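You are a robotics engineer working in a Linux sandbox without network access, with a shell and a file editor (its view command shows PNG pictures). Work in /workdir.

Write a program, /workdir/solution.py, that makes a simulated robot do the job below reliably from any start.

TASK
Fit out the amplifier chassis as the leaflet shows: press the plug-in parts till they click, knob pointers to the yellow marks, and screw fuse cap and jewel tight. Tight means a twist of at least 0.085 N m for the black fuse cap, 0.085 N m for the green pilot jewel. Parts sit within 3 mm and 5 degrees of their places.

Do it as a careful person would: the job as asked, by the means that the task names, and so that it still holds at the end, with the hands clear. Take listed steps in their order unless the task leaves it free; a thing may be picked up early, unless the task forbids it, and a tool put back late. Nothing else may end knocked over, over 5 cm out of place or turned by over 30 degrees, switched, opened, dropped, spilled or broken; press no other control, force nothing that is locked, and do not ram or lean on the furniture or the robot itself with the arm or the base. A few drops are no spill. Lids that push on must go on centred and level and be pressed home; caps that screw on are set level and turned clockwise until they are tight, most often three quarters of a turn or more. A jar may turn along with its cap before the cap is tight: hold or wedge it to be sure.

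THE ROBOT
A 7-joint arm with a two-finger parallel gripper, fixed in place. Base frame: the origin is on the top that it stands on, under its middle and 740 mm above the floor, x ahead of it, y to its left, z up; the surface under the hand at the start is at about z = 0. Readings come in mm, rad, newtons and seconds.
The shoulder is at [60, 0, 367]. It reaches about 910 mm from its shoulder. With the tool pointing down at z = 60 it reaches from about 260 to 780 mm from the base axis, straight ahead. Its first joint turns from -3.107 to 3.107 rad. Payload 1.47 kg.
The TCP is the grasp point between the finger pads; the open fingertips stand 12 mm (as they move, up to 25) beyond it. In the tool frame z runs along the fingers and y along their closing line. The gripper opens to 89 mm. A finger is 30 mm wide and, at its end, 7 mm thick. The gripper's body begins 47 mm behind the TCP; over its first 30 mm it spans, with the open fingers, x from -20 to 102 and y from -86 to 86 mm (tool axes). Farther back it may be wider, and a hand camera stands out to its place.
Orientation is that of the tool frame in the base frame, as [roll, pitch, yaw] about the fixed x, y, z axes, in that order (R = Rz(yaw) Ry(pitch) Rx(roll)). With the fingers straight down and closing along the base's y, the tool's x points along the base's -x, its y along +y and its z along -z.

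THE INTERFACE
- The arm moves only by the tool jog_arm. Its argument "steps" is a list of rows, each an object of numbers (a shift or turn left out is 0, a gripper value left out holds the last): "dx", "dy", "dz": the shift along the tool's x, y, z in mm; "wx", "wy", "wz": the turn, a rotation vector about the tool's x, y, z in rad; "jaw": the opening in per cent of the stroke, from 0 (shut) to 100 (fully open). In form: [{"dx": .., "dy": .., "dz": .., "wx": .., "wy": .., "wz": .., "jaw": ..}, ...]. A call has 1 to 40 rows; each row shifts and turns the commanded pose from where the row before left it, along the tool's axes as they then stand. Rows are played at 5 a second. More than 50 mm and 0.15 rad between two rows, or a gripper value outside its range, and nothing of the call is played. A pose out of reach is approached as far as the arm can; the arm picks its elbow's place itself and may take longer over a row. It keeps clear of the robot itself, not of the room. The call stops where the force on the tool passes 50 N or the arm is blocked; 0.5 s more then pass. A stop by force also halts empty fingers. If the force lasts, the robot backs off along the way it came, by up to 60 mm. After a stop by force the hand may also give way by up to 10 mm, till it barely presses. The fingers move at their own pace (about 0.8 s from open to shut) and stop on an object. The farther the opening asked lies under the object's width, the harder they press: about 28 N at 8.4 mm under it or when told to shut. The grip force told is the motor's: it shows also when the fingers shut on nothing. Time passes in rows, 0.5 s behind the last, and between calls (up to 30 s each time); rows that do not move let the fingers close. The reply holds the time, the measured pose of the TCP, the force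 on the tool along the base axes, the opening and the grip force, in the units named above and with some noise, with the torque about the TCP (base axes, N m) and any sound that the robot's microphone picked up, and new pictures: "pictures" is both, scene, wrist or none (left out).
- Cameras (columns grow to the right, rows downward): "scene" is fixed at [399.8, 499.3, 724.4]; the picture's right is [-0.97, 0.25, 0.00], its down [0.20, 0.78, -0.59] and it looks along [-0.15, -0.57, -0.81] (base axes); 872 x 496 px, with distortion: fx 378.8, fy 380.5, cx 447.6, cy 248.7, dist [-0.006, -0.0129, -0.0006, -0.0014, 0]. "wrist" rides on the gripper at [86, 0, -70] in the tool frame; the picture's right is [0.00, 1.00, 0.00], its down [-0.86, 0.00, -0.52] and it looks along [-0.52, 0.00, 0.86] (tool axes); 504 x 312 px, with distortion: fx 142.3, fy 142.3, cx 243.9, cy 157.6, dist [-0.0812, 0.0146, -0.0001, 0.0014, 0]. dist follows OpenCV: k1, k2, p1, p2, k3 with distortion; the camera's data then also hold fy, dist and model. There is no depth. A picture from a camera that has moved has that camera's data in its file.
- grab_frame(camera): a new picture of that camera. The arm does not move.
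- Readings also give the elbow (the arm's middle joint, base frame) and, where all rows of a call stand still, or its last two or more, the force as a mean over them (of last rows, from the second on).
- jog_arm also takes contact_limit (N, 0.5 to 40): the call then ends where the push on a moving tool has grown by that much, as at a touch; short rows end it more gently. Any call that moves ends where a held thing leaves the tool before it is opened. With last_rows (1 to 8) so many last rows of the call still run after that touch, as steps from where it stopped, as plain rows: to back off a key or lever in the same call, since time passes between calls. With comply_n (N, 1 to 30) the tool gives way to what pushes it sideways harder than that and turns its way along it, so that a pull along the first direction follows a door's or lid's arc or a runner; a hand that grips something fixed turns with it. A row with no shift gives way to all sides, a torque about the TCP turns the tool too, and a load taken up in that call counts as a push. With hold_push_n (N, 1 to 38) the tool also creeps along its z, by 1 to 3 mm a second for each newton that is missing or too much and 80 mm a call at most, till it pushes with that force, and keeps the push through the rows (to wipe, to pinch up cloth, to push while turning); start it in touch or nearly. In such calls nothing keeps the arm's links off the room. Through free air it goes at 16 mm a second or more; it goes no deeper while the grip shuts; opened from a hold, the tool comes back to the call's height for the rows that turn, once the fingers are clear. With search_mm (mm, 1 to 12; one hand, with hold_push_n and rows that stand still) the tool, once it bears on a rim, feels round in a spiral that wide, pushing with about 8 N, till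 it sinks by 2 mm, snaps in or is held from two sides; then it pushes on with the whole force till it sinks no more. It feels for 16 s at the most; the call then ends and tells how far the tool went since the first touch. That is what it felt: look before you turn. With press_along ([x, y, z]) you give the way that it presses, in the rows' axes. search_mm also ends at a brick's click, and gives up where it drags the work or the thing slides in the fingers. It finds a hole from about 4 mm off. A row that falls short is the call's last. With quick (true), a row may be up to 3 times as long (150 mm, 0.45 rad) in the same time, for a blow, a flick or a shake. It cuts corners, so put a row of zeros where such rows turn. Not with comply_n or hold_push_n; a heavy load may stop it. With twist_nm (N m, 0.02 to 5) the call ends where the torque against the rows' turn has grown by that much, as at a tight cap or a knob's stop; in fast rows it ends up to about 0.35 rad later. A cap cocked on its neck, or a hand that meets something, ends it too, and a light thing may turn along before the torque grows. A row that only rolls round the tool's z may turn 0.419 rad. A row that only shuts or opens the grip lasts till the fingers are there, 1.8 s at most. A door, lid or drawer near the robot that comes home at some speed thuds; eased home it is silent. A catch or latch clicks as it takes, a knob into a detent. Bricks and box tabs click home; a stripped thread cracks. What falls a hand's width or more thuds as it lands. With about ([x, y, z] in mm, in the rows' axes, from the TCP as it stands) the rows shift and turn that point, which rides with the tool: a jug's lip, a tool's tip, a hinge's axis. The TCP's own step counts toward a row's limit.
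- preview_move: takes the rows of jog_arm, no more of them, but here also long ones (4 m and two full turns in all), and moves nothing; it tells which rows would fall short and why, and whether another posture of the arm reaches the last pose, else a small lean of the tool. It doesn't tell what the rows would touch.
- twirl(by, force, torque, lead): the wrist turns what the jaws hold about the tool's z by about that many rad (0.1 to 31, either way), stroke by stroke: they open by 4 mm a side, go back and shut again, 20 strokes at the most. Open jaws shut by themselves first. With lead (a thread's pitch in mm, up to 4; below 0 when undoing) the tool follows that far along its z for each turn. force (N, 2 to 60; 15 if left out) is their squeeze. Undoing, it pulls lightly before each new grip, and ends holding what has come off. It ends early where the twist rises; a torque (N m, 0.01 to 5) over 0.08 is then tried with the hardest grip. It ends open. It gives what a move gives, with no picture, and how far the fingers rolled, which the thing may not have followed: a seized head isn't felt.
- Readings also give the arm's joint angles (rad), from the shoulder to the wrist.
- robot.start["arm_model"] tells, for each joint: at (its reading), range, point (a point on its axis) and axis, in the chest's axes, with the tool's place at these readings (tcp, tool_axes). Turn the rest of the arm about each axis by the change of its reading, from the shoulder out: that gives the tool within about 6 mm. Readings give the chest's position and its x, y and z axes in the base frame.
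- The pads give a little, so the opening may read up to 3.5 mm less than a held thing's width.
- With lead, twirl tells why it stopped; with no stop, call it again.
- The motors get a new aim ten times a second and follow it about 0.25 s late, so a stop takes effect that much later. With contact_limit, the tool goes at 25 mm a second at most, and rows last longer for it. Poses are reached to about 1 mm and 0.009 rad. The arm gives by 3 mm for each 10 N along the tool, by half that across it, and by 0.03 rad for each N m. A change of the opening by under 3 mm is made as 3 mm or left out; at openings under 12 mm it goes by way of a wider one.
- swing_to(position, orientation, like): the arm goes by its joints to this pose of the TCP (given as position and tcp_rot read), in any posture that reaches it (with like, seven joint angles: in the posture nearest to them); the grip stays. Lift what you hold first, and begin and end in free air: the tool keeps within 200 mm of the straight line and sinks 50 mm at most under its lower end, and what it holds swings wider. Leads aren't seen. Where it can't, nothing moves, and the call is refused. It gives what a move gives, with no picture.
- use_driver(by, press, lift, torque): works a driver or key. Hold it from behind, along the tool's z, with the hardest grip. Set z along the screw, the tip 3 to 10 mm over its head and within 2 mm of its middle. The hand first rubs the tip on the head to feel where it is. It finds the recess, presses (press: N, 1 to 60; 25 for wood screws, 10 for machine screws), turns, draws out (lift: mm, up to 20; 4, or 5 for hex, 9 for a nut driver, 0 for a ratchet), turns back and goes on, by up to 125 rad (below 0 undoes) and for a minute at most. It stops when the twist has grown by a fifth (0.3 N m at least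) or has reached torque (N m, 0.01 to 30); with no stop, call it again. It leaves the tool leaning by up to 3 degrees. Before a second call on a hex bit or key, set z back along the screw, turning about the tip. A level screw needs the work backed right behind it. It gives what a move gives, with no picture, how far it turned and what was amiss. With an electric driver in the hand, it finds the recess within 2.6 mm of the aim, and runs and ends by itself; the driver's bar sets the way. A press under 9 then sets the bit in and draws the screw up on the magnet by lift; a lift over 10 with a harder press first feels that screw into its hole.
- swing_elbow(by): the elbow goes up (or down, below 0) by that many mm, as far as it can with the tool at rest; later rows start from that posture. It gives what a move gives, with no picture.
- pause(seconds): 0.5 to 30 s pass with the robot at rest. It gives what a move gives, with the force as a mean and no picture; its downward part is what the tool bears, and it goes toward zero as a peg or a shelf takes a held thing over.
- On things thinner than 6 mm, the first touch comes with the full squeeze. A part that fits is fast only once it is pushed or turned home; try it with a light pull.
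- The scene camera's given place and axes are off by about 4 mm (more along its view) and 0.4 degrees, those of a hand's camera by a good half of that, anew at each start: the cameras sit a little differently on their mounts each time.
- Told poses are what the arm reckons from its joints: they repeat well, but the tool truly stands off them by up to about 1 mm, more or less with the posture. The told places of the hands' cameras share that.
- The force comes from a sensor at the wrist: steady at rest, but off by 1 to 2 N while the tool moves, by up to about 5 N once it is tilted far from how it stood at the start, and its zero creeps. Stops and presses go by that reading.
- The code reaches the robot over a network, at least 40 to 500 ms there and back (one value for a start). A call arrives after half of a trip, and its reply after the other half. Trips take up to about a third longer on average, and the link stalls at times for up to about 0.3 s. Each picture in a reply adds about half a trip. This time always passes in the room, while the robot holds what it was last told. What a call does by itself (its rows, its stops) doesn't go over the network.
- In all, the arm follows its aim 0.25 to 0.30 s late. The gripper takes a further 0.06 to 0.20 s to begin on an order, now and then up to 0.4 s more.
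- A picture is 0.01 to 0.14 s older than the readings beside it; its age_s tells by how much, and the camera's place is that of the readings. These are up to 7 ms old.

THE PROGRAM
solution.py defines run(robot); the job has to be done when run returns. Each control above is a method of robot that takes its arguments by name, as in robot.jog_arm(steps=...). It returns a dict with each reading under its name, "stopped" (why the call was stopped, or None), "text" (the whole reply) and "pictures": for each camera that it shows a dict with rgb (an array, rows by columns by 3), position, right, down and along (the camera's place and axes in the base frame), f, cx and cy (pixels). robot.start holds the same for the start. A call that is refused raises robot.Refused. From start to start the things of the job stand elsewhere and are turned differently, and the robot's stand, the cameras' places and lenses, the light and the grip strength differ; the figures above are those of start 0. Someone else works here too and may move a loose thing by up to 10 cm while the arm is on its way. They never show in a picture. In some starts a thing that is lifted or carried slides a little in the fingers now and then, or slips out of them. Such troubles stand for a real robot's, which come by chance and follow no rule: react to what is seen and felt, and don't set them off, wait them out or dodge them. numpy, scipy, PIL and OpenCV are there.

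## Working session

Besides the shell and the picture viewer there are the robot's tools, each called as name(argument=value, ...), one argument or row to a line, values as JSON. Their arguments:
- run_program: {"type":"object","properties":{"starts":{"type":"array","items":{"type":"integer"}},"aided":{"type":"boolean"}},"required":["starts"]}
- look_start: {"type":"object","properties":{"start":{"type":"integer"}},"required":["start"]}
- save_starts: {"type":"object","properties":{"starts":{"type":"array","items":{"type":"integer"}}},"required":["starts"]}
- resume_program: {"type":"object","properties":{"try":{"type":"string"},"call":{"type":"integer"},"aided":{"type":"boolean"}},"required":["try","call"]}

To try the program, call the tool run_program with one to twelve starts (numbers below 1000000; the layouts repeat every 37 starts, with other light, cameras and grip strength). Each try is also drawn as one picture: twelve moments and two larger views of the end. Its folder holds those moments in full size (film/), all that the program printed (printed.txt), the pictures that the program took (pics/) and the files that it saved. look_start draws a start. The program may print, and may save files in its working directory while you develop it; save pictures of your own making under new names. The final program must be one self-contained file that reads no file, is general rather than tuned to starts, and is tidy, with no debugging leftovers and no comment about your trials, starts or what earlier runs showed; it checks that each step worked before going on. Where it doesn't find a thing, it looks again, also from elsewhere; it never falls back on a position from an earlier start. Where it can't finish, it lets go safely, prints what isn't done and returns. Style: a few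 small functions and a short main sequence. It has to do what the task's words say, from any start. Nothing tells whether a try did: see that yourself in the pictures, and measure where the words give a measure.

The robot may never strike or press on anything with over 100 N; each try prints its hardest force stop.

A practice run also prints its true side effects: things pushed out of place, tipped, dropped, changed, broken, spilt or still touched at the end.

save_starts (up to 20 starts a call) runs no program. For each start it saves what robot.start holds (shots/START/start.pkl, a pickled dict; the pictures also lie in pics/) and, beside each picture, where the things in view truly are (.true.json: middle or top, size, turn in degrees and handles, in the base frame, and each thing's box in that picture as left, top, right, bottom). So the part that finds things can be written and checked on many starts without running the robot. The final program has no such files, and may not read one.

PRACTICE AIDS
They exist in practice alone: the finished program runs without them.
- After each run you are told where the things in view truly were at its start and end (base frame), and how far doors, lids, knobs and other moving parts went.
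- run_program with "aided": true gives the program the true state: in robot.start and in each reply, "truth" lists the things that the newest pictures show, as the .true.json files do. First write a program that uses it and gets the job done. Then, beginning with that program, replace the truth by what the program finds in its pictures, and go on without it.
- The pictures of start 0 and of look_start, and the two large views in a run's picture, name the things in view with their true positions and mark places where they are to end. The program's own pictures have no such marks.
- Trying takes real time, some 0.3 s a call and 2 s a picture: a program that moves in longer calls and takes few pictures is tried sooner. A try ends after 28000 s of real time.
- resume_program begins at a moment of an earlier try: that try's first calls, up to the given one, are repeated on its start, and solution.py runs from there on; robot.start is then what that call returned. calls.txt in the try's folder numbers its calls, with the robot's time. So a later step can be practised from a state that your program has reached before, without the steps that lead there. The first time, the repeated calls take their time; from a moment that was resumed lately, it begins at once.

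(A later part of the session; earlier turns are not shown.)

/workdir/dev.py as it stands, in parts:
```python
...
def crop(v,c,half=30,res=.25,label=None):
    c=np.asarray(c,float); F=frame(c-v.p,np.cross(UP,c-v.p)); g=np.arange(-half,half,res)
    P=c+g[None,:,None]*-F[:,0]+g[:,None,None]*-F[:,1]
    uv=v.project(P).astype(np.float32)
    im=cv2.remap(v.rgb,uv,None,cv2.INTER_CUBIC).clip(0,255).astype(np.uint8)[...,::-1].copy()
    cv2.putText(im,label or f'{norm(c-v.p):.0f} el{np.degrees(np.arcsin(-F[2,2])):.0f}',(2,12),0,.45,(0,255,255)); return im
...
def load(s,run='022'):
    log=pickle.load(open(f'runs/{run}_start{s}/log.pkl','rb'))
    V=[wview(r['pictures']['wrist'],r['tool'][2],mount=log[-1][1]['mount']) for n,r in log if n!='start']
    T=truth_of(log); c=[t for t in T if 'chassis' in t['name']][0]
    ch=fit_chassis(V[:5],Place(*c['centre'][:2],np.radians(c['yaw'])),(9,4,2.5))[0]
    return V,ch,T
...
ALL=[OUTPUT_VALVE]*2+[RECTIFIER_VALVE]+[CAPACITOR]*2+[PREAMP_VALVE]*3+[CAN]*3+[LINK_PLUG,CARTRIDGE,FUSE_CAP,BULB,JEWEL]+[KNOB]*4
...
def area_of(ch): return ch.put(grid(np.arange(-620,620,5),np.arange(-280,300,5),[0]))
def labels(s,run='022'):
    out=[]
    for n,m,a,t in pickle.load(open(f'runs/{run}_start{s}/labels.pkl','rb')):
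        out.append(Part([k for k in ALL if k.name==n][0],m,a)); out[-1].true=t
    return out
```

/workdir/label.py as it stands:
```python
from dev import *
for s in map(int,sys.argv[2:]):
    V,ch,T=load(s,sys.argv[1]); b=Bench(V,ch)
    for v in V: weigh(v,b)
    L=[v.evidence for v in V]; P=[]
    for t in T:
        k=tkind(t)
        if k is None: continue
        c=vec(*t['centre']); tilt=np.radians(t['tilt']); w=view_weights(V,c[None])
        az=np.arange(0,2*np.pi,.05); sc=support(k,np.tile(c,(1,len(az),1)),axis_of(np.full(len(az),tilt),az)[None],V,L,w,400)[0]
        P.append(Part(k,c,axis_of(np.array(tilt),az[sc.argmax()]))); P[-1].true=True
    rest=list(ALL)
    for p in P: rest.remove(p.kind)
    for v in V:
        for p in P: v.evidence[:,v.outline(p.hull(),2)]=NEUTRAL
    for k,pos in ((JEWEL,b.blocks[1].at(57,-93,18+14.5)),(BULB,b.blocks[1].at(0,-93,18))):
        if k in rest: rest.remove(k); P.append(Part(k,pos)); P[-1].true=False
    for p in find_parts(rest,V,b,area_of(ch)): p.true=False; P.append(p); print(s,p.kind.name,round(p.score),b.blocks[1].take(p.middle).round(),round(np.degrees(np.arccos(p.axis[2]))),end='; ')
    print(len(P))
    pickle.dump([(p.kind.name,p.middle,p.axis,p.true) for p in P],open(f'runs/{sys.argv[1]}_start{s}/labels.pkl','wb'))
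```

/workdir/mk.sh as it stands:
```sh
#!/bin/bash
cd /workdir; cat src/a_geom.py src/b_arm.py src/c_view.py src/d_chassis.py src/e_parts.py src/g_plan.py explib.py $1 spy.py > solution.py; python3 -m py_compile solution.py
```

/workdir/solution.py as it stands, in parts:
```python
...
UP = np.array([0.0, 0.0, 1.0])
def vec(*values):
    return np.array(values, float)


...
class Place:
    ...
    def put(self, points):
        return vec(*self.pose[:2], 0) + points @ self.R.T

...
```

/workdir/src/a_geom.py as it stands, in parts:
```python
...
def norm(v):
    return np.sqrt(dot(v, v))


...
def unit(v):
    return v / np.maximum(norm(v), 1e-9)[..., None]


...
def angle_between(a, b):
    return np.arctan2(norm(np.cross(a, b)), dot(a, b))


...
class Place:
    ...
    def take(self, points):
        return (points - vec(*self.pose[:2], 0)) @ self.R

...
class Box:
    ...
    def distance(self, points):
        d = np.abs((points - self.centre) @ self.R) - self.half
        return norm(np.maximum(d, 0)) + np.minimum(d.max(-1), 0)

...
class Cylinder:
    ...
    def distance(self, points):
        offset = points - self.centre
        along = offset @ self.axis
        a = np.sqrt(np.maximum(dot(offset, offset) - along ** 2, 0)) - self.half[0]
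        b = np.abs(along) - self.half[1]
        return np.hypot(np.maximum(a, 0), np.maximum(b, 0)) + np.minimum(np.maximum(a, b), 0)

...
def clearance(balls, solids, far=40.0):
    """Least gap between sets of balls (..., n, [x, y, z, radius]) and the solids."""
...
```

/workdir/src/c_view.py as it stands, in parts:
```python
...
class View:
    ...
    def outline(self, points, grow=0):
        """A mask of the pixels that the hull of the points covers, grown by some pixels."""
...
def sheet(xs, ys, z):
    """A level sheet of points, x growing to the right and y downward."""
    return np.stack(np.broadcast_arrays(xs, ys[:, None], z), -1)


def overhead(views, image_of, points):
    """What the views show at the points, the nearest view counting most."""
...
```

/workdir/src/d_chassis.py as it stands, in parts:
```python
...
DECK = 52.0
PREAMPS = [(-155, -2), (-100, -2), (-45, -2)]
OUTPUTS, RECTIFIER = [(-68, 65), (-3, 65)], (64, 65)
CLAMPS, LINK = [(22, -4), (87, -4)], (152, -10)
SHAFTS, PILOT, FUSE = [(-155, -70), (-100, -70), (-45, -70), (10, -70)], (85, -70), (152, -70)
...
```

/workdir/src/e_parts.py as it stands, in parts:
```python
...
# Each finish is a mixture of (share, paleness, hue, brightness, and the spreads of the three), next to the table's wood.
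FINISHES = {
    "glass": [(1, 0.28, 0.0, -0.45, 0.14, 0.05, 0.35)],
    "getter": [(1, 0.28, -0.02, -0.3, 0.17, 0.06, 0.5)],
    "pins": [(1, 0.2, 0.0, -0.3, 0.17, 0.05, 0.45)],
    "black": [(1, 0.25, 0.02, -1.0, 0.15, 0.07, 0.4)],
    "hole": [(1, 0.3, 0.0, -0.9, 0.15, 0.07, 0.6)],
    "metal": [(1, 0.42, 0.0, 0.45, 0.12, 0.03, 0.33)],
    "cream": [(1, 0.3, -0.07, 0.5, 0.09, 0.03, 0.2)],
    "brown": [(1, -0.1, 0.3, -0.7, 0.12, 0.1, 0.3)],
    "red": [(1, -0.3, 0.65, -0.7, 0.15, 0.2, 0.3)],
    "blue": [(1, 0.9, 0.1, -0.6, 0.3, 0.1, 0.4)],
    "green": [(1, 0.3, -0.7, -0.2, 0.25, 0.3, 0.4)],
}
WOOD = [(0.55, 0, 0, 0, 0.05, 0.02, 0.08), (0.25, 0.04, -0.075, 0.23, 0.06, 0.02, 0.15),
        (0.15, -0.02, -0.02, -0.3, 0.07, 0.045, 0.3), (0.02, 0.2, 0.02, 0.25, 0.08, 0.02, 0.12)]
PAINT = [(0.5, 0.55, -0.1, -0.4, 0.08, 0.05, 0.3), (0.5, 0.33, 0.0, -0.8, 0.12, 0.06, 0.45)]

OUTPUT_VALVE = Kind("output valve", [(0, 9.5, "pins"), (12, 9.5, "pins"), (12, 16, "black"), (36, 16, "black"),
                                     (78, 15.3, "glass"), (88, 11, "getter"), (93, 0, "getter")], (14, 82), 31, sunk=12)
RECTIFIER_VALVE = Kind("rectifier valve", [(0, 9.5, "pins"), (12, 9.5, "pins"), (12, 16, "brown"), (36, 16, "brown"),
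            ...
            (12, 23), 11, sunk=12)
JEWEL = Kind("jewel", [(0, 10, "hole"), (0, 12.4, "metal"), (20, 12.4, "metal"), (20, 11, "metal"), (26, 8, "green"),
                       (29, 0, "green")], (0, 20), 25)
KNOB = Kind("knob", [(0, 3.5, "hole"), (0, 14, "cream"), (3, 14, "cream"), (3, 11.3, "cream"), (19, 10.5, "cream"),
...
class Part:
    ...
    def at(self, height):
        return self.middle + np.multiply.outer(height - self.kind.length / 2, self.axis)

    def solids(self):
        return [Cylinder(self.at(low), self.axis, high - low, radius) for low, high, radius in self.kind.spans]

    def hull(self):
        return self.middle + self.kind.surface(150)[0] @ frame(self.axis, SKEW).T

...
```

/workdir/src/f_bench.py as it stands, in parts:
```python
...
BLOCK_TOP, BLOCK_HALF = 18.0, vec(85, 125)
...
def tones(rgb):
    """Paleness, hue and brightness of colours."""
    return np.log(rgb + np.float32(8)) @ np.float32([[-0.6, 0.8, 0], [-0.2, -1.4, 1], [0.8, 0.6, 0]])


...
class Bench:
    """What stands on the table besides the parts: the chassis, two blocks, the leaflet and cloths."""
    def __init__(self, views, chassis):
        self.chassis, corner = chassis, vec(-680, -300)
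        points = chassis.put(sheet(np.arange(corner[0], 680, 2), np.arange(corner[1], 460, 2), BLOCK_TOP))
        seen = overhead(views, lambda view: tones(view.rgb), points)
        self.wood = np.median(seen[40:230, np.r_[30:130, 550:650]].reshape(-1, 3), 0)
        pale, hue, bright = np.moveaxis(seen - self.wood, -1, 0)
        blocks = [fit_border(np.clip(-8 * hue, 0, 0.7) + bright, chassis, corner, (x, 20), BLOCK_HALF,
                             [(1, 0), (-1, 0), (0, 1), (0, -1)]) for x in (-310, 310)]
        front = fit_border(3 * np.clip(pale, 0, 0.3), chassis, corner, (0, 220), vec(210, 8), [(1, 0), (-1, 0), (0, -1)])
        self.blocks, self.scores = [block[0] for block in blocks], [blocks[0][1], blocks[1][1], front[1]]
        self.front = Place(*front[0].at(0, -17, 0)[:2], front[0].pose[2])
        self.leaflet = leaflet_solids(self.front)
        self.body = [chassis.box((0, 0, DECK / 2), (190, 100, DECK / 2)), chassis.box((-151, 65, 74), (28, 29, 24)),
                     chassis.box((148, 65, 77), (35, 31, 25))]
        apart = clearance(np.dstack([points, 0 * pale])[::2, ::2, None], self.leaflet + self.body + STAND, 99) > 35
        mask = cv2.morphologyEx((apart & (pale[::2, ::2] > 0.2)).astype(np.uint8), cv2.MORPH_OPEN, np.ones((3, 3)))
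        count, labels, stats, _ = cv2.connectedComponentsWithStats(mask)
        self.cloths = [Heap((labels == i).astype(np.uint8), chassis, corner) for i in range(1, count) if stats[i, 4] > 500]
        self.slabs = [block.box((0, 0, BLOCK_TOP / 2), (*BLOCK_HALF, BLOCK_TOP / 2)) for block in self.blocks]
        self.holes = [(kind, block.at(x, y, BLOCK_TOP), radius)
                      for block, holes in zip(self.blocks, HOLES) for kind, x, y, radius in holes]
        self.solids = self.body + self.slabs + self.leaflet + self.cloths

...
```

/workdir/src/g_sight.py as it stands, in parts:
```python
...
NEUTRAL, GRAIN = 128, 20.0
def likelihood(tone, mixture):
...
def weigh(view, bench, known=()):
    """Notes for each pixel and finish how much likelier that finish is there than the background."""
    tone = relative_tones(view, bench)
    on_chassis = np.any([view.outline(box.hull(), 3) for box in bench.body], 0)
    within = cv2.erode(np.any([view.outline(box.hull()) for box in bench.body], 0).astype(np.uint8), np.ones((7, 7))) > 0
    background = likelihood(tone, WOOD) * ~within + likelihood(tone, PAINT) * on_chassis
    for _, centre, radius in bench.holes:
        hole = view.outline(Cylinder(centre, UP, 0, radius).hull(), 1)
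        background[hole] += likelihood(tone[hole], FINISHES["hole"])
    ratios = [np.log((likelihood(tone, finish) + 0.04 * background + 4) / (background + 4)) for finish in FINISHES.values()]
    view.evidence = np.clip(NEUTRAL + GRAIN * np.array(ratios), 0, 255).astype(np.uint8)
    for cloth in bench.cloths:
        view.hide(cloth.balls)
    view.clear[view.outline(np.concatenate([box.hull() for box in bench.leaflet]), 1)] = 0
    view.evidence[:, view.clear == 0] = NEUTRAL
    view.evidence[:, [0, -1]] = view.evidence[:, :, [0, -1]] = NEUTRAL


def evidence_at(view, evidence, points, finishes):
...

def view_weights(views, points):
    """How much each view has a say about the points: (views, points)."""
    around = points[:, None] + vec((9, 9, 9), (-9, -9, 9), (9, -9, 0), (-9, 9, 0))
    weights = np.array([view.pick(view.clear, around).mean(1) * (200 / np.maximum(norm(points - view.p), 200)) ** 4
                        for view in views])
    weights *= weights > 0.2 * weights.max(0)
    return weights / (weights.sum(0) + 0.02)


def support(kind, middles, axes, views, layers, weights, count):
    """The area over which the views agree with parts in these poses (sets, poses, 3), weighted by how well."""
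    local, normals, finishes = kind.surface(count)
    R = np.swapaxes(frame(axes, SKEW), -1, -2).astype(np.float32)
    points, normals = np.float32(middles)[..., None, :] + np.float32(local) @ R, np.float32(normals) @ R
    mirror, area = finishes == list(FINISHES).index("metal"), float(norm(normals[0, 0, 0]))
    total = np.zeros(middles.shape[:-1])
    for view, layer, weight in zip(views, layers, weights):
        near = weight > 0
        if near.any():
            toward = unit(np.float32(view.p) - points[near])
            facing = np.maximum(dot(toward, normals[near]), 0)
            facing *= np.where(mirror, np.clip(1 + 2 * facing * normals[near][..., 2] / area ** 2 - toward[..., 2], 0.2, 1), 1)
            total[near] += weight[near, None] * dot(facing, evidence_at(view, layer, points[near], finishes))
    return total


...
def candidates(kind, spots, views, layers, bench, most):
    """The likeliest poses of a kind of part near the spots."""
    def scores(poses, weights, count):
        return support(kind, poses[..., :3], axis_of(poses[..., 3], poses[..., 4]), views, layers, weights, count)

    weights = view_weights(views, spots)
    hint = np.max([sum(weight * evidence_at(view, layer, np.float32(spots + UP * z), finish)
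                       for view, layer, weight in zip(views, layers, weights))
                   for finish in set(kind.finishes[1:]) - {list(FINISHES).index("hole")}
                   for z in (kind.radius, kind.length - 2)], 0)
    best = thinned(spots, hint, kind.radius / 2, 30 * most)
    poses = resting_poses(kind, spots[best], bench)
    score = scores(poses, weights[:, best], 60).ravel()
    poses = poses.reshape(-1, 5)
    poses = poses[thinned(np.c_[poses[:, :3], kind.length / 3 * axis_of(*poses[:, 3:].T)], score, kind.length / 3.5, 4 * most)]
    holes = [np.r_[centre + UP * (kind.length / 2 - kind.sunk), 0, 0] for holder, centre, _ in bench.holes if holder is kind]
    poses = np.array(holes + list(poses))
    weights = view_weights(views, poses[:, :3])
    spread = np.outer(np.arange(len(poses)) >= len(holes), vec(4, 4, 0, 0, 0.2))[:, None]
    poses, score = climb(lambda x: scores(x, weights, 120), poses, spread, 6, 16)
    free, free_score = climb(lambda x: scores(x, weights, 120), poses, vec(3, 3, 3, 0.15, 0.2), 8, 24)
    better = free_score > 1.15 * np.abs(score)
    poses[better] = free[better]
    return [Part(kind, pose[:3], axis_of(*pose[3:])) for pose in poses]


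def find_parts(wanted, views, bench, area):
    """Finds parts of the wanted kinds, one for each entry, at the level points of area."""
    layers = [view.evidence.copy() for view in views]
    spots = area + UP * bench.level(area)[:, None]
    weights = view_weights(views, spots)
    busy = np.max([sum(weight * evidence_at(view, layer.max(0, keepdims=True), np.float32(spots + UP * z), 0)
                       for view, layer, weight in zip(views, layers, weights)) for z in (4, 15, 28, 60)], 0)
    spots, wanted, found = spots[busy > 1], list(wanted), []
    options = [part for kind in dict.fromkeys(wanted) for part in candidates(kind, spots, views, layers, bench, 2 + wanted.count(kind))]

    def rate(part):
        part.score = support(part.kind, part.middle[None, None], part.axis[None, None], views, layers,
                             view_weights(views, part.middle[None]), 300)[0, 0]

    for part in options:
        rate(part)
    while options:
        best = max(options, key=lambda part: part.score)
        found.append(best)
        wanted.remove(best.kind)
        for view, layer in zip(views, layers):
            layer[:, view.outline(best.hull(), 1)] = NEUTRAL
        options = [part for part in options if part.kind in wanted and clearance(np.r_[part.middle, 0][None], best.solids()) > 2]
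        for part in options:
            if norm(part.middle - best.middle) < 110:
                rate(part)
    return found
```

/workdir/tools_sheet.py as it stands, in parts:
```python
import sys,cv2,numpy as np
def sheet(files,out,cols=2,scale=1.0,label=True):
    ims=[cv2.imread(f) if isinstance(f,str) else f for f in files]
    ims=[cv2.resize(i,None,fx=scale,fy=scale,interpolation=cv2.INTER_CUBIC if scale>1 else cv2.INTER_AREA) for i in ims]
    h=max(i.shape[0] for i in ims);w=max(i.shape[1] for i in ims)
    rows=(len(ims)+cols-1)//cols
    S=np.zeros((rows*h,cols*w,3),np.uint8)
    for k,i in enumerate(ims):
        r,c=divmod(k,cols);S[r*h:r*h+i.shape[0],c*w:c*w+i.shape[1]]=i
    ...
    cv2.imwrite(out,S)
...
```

```bash
cd /workdir; python3 - <<'E'
s=open('src/e_parts.py').read()
i=s.index('FINISHES = {'); j=s.index('OUTPUT_VALVE = ')
s=s[:i]+'''FINISHES = {
    "glass": [(0.5, 0.07, -0.06, -0.41, 0.07, 0.026, 0.28), (0.5, 0.25, -0.02, -0.35, 0.1, 0.024, 0.24)],
    "getter": [(0.6, 0.1, -0.05, -0.45, 0.1, 0.036, 0.24), (0.4, 0.35, -0.02, -0.1, 0.09, 0.02, 0.33)],
    "pins": [(1, 0.22, 0.01, -0.2, 0.11, 0.03, 0.27)],
    "black": [(0.4, 0.04, -0.04, -0.95, 0.11, 0.047, 0.3), (0.6, 0.35, 0.01, -0.68, 0.07, 0.023, 0.2)],
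    "hole": [(1, 0.25, -0.01, -0.85, 0.17, 0.045, 0.5)],
    "metal": [(1, 0.39, -0.01, 0.41, 0.11, 0.02, 0.23)],
    "cream": [(0.6, 0.18, -0.06, 0.08, 0.07, 0.02, 0.25), (0.4, 0.33, -0.08, 0.58, 0.05, 0.02, 0.1)],
    "brown": [(1, -0.09, 0.17, -0.52, 0.15, 0.06, 0.21)],
    "red": [(1, -0.3, 0.5, -0.55, 0.17, 0.18, 0.28)],
    "blue": [(1, 0.75, 0.05, -0.51, 0.22, 0.05, 0.32)],
    "green": [(1, 0.32, -0.94, 0.05, 0.13, 0.3, 0.22)],
}
WOOD = [(0.4, 0.02, 0, 0.03, 0.05, 0.018, 0.08), (0.3, 0.07, -0.08, 0.34, 0.04, 0.018, 0.08),
        (0.16, -0.06, -0.02, -0.46, 0.08, 0.038, 0.25), (0.12, -0.03, -0.07, 0.05, 0.04, 0.018, 0.13),
        (0.02, 0.2, 0.02, 0.22, 0.07, 0.018, 0.13)]
PAINT = [(0.5, 0.44, -0.03, -0.61, 0.08, 0.032, 0.32), (0.5, 0.6, -0.1, -0.21, 0.04, 0.02, 0.18)]

'''+s[j:]
s=s.replace('''(20, 12.4, "metal"), (20, 11, "metal"), (26, 8, "green"),
                       (29, 0, "green")]''','''(17, 12.4, "metal"), (22, 11, "green"), (27, 7, "green"),
                       (29, 0, "green")]''')
open('src/e_parts.py','w').write(s)
s=open('src/g_sight.py').read()
s=s.replace("(likelihood(tone, finish) + 0.04 * background + 4) / (background + 4)","(likelihood(tone, finish) + 0.04 * background + 2) / (background + 2)")
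s=s.replace("np.clip(NEUTRAL + GRAIN * np.array(ratios), 0, 255)","(NEUTRAL + GRAIN * np.minimum(ratios, 4))")
s=s.replace('''    view.evidence[:, view.clear == 0] = NEUTRAL
''','''    view.evidence[:, view.clear == 0] = NEUTRAL
    for socket in bench.sockets:
        view.evidence[:, view.outline(socket.hull(), 1)] = NEUTRAL
''')
s=s.replace('''def view_weights(views, points):''','''def view_weights(views, points, bench):''')
s=s.replace('''    weights *= weights > 0.2 * weights.max(0)''','''    for view, weight in zip(views, weights):
        sight = points[:, None] + unit(view.p - points)[:, None] * vec(12, 25, 45, 70, 100)[:, None]
        weight *= clearance(np.dstack([sight, 0 * sight[..., 0]]), bench.body, 1) > 0
    weights *= weights > 0.15 * weights.max(0)''')
s=s.replace("view_weights(views, spots)","view_weights(views, spots, bench)").replace("view_weights(views, poses[:, :3])","view_weights(views, poses[:, :3], bench)").replace("view_weights(views, part.middle[None])","view_weights(views, part.middle[None], bench)")
s=s.replace('''    total = np.zeros(middles.shape[:-1])
''','''    if kind.sunk:
        normals *= ((points[..., 2] > BLOCK_TOP) | ~in_hole(kind, middles, axes)[..., None])[..., None]
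    total = np.zeros(middles.shape[:-1])
''')
s=s.replace('''def support(kind''','''def in_hole(kind, middles, axes):
    return (axes[..., 2] > 0.97) & (np.abs(middles[..., 2] - kind.length / 2 + kind.sunk - BLOCK_TOP) < 3)


def support(kind''')
s=s.replace("float(norm(normals[0, 0, 0]))","float(norm(normals[0, 0, -1]))")
i=s.index("    options = [part for kind in dict.fromkeys")
s=s[:i]+'''    options = {}
    while wanted:
        for kind in dict.fromkeys(wanted):
            if len(options.get(kind, ())) < 6 + wanted.count(kind):
                options[kind] = candidates(kind, spots, views, layers, bench, 3 + wanted.count(kind))
                options[kind] = [rated(part, views, layers, bench) for part in options[kind]]
        best = max((part for kind in set(wanted) for part in options[kind]), key=lambda part: part.score)
        found.append(best)
        wanted.remove(best.kind)
        for view, layer in zip(views, layers):
            layer[:, view.outline(best.hull(), 1)] = NEUTRAL
        for kind in set(wanted):
            options[kind] = [part if norm(part.middle - best.middle) > 110 else rated(part, views, layers, bench)
                             for part in options[kind] if clearance(np.r_[part.middle, 0][None], best.solids()) > 2]
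    return found
'''
s=s.replace('''def find_parts(''','''def rated(part, views, layers, bench):
    weights = view_weights(views, part.middle[None], bench)
    part.score = support(part.kind, part.middle[None, None], part.axis[None, None], views, layers, weights, 300)[0, 0]
    return part


def find_parts(''')
open('src/g_sight.py','w').write(s)
s=open('src/f_bench.py').read()
s=s.replace('''        self.solids = self.body''','''        self.sockets = [Cylinder(chassis.at(x, y, DECK), UP, height, radius) for places, height, radius in (
            (PREAMPS + [LINK], 8, 13), (OUTPUTS + [RECTIFIER], 13, 18), (CLAMPS, 14, 19), (SHAFTS, 17, 5),
            ([PILOT], 11, 11), ([FUSE], 18, 9)) for x, y in places]
        self.solids = self.body''')
open('src/f_bench.py','w').write(s)
E
sed -i 's/view_weights(V,c\[None\])/view_weights(V,c[None],b)/' label.py
cat > t3.py <<'E'
from dev import *
ims=[]; run=sys.argv[1]
for s in map(int,sys.argv[2:]):
    V,ch,T=load(s,run); b=Bench(V,ch); t0=time.time()
    for v in V: weigh(v,b)
    t1=time.time(); P=find_parts(ALL,V,b,area_of(ch)); print(s,round(t1-t0,1),round(time.time()-t1,1),end=': '); L=labels(s,run); bad=[]
    for p in P:
        l=min([l for l in L if l.kind is p.kind],key=lambda l:norm(l.middle-p.middle)); e=norm(l.middle-p.middle); a=np.degrees(angle_between(l.axis,p.axis))
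        print(f'{p.kind.name[:3]}{"^" if p.axis[2]>.9 else "-"}{p.score:.0f}',end=' ')
        if e>3.5 or 8<a: bad.append(f'    {p.kind.name} {p.score:.0f} {ch.take(p.middle).round()} tilt {np.degrees(np.arccos(p.axis[2])):.0f} err {(p.middle-l.middle).round(1)} ang {a:.0f} {"" if l.true else "(guess)"}')
    print(); print('\n'.join(bad)); pickle.dump([(p.kind.name,p.middle,p.axis,False) for p in P],open(f'runs/{run}_start{s}/found.pkl','wb'))
E
python3 t3.py 022 0 1 2 4 5 > /tmp/l1 & python3 t3.py 022 6 7 8 9 10 >/tmp/l2; wait; cat /tmp/l1 /tmp/l2
```

```text
0 2.7 13.9: rec-5525 scr-4659 scr-4000 cap^3961 scr-3838 cap^3624 pre-2526 out-2559 kno-2172 kno^2082 fus-1775 kno^1772 kno-1763 pre-1539 pre^1322 lin^1033 jew^782 out^767 pil^215 fus-184 
    screening can 3838 [-402.  194.   10.] tilt 92 err [ 1.7 -1.4 -3.6] ang 3 
    preamp valve 2526 [-401.  260.    7.] tilt 89 err [ 0.2 -1.3 -4.4] ang 1 
    output valve 2559 [276. 147.  34.] tilt 90 err [-19.6 -18.6 -19. ] ang 90 
    knob 2172 [-397. -135.   18.] tilt 27 err [-1.9  1.4  8.1] ang 153 
    knob 1763 [-305.  -93.   10.] tilt 180 err [ 1.6 -0.1 -2.5] ang 81 
    preamp valve 1539 [-255.   74.   35.] tilt 174 err [-3.2  0.8 -6.3] ang 174 
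    fuse 184 [-275.  282.    3.] tilt 90 err [600.3 137.9 -17.8] ang 90 
1 2.6 13.1: rec-5083 out-4800 cap^3934 cap^3136 out-2505 kno^1986 kno^1950 kno^1922 kno^1808 fus-1758 pre^1278 scr^1268 pre^1210 lin^957 pre-829 scr^738 jew^614 scr-448 pil^263 fus-220 
    output valve 4800 [-369.  168.   10.] tilt 72 err [ 63.7 613.1 -43.2] ang 72 
    output valve 2505 [285. 142.  34.] tilt 90 err [ -1.4  18.7 -19. ] ang 90 
    fuse cap 1758 [389.  99.  26.] tilt 93 err [ 0.9  0.3 -0.5] ang 10 (guess)
    preamp valve 829 [ 12. 105.  11.] tilt 90 err [  42.3 -269.4  -30.5] ang 90 
    fuse 220 [-429.  294.   -0.] tilt 83 err [377.6 665.5 -21.2] ang 83 
2 2.9 14.2: rec-4948 out-4566 scr-4012 cap^3475 cap^3276 scr-3275 pre-2737 out-2293 scr-2226 kno^2120 kno^1967 kno^1877 kno^1733 fus-1671 pre-1332 pre^1350 lin^1083 jew^733 pil-293 fus-170 
    output valve 4566 [-207.   70.   16.] tilt 90 err [294.7 355.8 -37. ] ang 90 
    screening can 4012 [-328.   92.   32.] tilt 90 err [0.1 1.  0.4] ang 177 
    screening can 3275 [-386.   95.   32.] tilt 90 err [ 0.3 -1.3  0.4] ang 177 
    output valve 2293 [283. 114.  34.] tilt 90 err [ 18.1  19.3 -19. ] ang 90 
    screening can 2226 [ 123. -100.   14.] tilt 90 err [-394.4  -83.3  -13.6] ang 84 
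    preamp valve 1332 [-223.  106.   28.] tilt 90 err [ 53.4 -31.5  17.5] ang 52 
    pilot bulb 293 [-197.  122.   17.] tilt 97 err [496.  220.5  -1.1] ang 97 (guess)
    fuse 170 [-346.   75.   24.] tilt 90 err [526.6 319.3   2.8] ang 90 
4 2.9 12.3: out-6041 cap^3510 cap^3485 out-3402 scr-3357 pre-2779 kno^2125 kno^2008 kno^1988 rec^1839 kno-1563 pre-1527 pre-1413 fus-1165 lin^1061 scr^774 jew^587 scr^551 pil-368 fus^138 
    output valve 6041 [170. 141.  13.] tilt 88 err [-2.9  6.2 -3.1] ang 2 
    output valve 3402 [-210.   52.   13.] tilt 101 err [-91.8 386.2  -2.7] ang 86 
    screening can 3357 [-441.  164.    8.] tilt 93 err [ 1.7  5.  -6.1] ang 4 
    preamp valve 2779 [-304.  161.   11.] tilt 90 err [-1.2 -0.1 -0.5] ang 180 
    preamp valve 1527 [149. 105.  11.] tilt 90 err [  43.7 -355.    -0.5] ang 110 
    preamp valve 1413 [309. 111.  58.] tilt 177 err [  49.9 -515.4   47.3] ang 93 
    pilot bulb 368 [-406.  299.    5.] tilt 90 err [371.  716.2 -12.6] ang 90 (guess)
    fuse 138 [-256.   54.   44.] tilt 17 err [125.5 508.9  22.5] ang 17 
5 2.9 15.1: out-5484 rec-4660 scr-4143 cap^3996 cap^3912 scr-3424 out-2614 pre-2118 kno^1812 kno^1675 kno^1662 fus-1656 pre-1255 kno-1198 lin^1114 scr^967 pre^928 jew^646 pil^247 fus-82 
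    output valve 2614 [-206.   62.   16.] tilt 90 err [-81.4 383.1   0. ] ang 111 
    preamp valve 2118 [-326.  183.   11.] tilt 90 err [-1.5 -1.6 -0.5] ang 175 
    fuse cap 1656 [464.  10.   8.] tilt 97 err [0.7 0.6 0.2] ang 175 (guess)
    preamp valve 1255 [308. 114.  56.] tilt 175 err [  35.  -519.9   45. ] ang 85 
    fuse 82 [-229.   91.   21.] tilt 90 err [163.9 480.7   0.2] ang 90 
6 2.6 11.0: rec-5575 cap^3835 scr-3515 cap^3449 pre-2478 out^2357 kno^2281 kno^2137 kno^2025 out^2022 kno^2021 fus-1594 pre^1224 pre^1096 lin^950 scr^932 jew^768 scr-307 pil^192 fus-160 
    rectifier valve 5575 [447. -14.  14.] tilt 94 err [-1.5  0.7 -3.9] ang 8 
    screening can 3515 [-459.  188.   10.] tilt 93 err [ 0.8  3.  -4. ] ang 3 
    link plug 950 [245. -67.  23.] tilt 6 err [-0.6  0.2 -0.6] ang 12 (guess)
    screening can 307 [  19. -283.   17.] tilt 102 err [-353.  -289.2  -33.3] ang 102 
    fuse 160 [-406.  280.    3.] tilt 90 err [374.2 668.1 -17.8] ang 90 
7 2.6 11.4: out-5477 rec-5301 scr-4092 cap^3590 cap^2817 pre-2502 kno^2062 out^2027 kno^1890 kno^1872 kno^1680 fus-1562 pre-1410 pre^1196 lin^1043 scr^929 scr^770 jew^618 pil-294 fus^135 
    output valve 5477 [195. 142.  16.] tilt 80 err [-0.7 -2.7 -0.3] ang 10 
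    preamp valve 2502 [-447.   61.    7.] tilt 91 err [ 2.7  0.9 -3.5] ang 10 
    knob 1680 [-298. -136.   10.] tilt 0 err [ 0.1 -0.2 -3.3] ang 99 (guess)
    preamp valve 1410 [-412.  298.   11.] tilt 90 err [239.6 -33.5  -0.5] ang 150 
    jewel 618 [367. -73.  37.] tilt 8 err [-1.1 -0.2  4.1] ang 8 (guess)
    pilot bulb 294 [-262.  271.    1.] tilt 79 err [343.1 572.4 -17.1] ang 79 (guess)
    fuse 135 [-312.   54.   45.] tilt 16 err [127.7 565.   23.6] ang 16 
8 2.9 10.0: rec-5759 cap^4045 cap^3679 pre-2824 kno^2301 out^2296 kno^2097 out^2046 kno^1983 fus-1898 kno-1600 pre^1322 pre^1252 scr^1250 lin^1108 jew^750 scr-302 pil^216 fus-175 scr-73 
    rectifier valve 5759 [414. 138.  14.] tilt 90 err [-1.1 -1.  -3.8] ang 5 
    preamp valve 2824 [-424.   11.   10.] tilt 80 err [-3.2 -2.1 -1.4] ang 11 
    screening can 302 [ -49. -269.   11.] tilt 106 err [-355.1 -189.4  -39.4] ang 106 
    fuse 175 [-299.  208.    3.] tilt 93 err [326.4 523.7 -18.5] ang 93 
    screening can 73 [-441.  242.   12.] tilt 86 err [106.7  94.1  -1.5] ang 74 
9 3.1 13.8: rec-4840 cap^4038 scr-3677 cap^3595 scr-3566 scr-3112 pre-2582 pre-2626 out^2225 kno^1731 kno^1715 out^1692 kno^1663 kno^1546 fus-1535 pre-1324 lin^1052 jew^739 pil^154 fus-80 
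    screening can 3677 [-361.  198.   12.] tilt 92 err [ 3.9 -0.8 -2.2] ang 4 
    screening can 3112 [-210.   65.   14.] tilt 90 err [2.  4.4 0.4] ang 179 
    preamp valve 2582 [-201.  129.    6.] tilt 89 err [-0.5  2.2 -4.7] ang 4 
    preamp valve 2626 [-432.  143.    6.] tilt 87 err [ 1.2  0.4 -5. ] ang 3 
    fuse cap 1535 [330.   6.  28.] tilt 90 err [ 0.2 -0.1  0. ] ang 175 (guess)
    preamp valve 1324 [-413.  297.   11.] tilt 90 err [155.  -19.3  -0.5] ang 48 
    fuse 80 [-234.  141.   16.] tilt 78 err [215.  487.4  -4.9] ang 78 
10 3.2 13.6: rec-4730 scr-4051 cap^3967 cap^3779 scr-3081 out-2421 pre-2417 kno^1999 fus-1788 kno^1764 kno-1659 kno^1624 pre-1142 pre^1116 lin^1000 scr^955 jew^752 out^550 fus-266 pil^202 
    output valve 2421 [266. 162.  34.] tilt 76 err [  1.9  26.6 -18.5] ang 76 
    preamp valve 1142 [-442.  289.   11.] tilt 90 err [128.  -14.   -0.5] ang 34 
    fuse 266 [-291.  268.    1.] tilt 87 err [340.1 515.  -19.9] ang 87 
```

```bash
cd /workdir; cat > t1.py <<'E'
from dev import *
ims=[]; N=list(FINISHES)
for s,c in ((2,(-207,70,10)),(8,(-280,100,40)),(0,(276,147,40))):
    V,ch,T=load(s); b=Bench(V,ch); c=ch.at(*c); w=view_weights(V,c[None],b)[:,0]
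    row=[[],[]]
    for i in np.argsort(-w)[:6]:
        v=V[i]; weigh(v,b); ims.append(crop(v,c,75,.55,f'{w[i]:.2f}')); rgb=v.rgb
        v.rgb=np.dstack([v.evidence[N.index(n)] for n in ('glass','metal','getter')]); v.rgb=((v.rgb.astype(float)-128)*1.6+128).clip(0,255).astype(np.uint8); row[1].append(crop(v,c,75,.55,' ')); v.rgb=rgb
    ims+=row[1]
tile(ims,'v/a.png',6,1)
E
python3 t1.py
```

```text
(no output)
```

View /workdir/v/a.png

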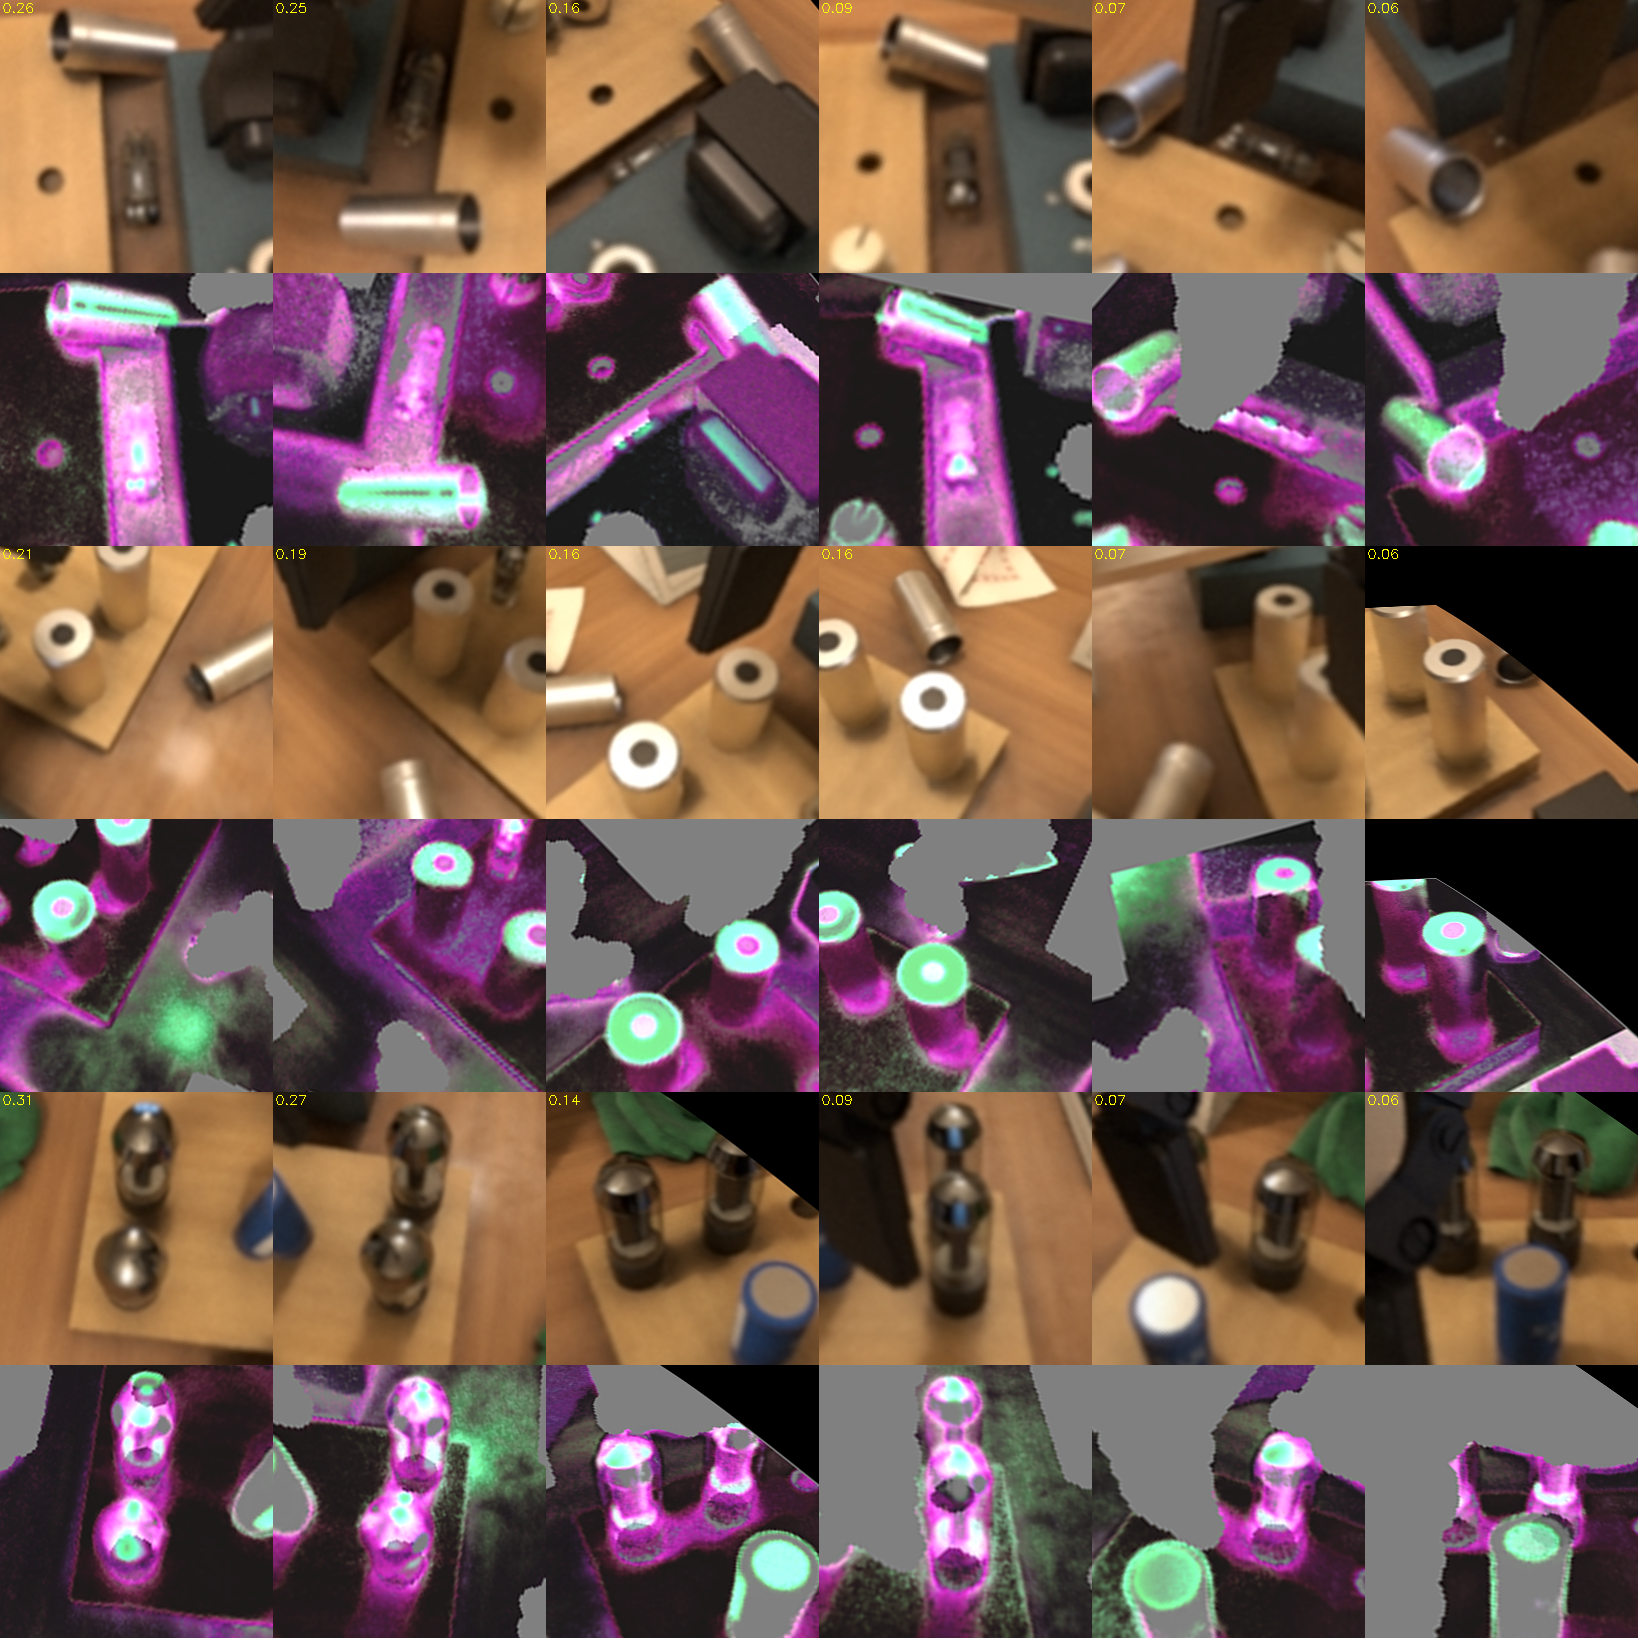

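```bash
cd /workdir; cat > t1.py <<'E'
from dev import *
ims=[]
for s in (8,1,6,7,9,2):
    V,ch,T=load(s); b=Bench(V,ch)
    P=ch.put(sheet(np.arange(-600,-150,1.5),np.arange(460,60,-1.5),18))
    L=overhead(V,lambda v:tones(v.rgb),P)-b.wood; im=overhead(V,lambda v:v.rgb,P).astype(np.uint8)[...,::-1].copy()
    for c in b.cloths: cv2.drawContours(im,cv2.findContours((c.distance(P)<0).astype(np.uint8),0,1)[0],-1,(0,255,0))
    ims.append((im,np.dstack([(L[...,0]*500).clip(0,255).astype(np.uint8)]*3)))
tile([i[0] for i in ims]+[i[1] for i in ims],'v/a.png',6,1)
E
python3 t1.py
```

```text
(no output)
```

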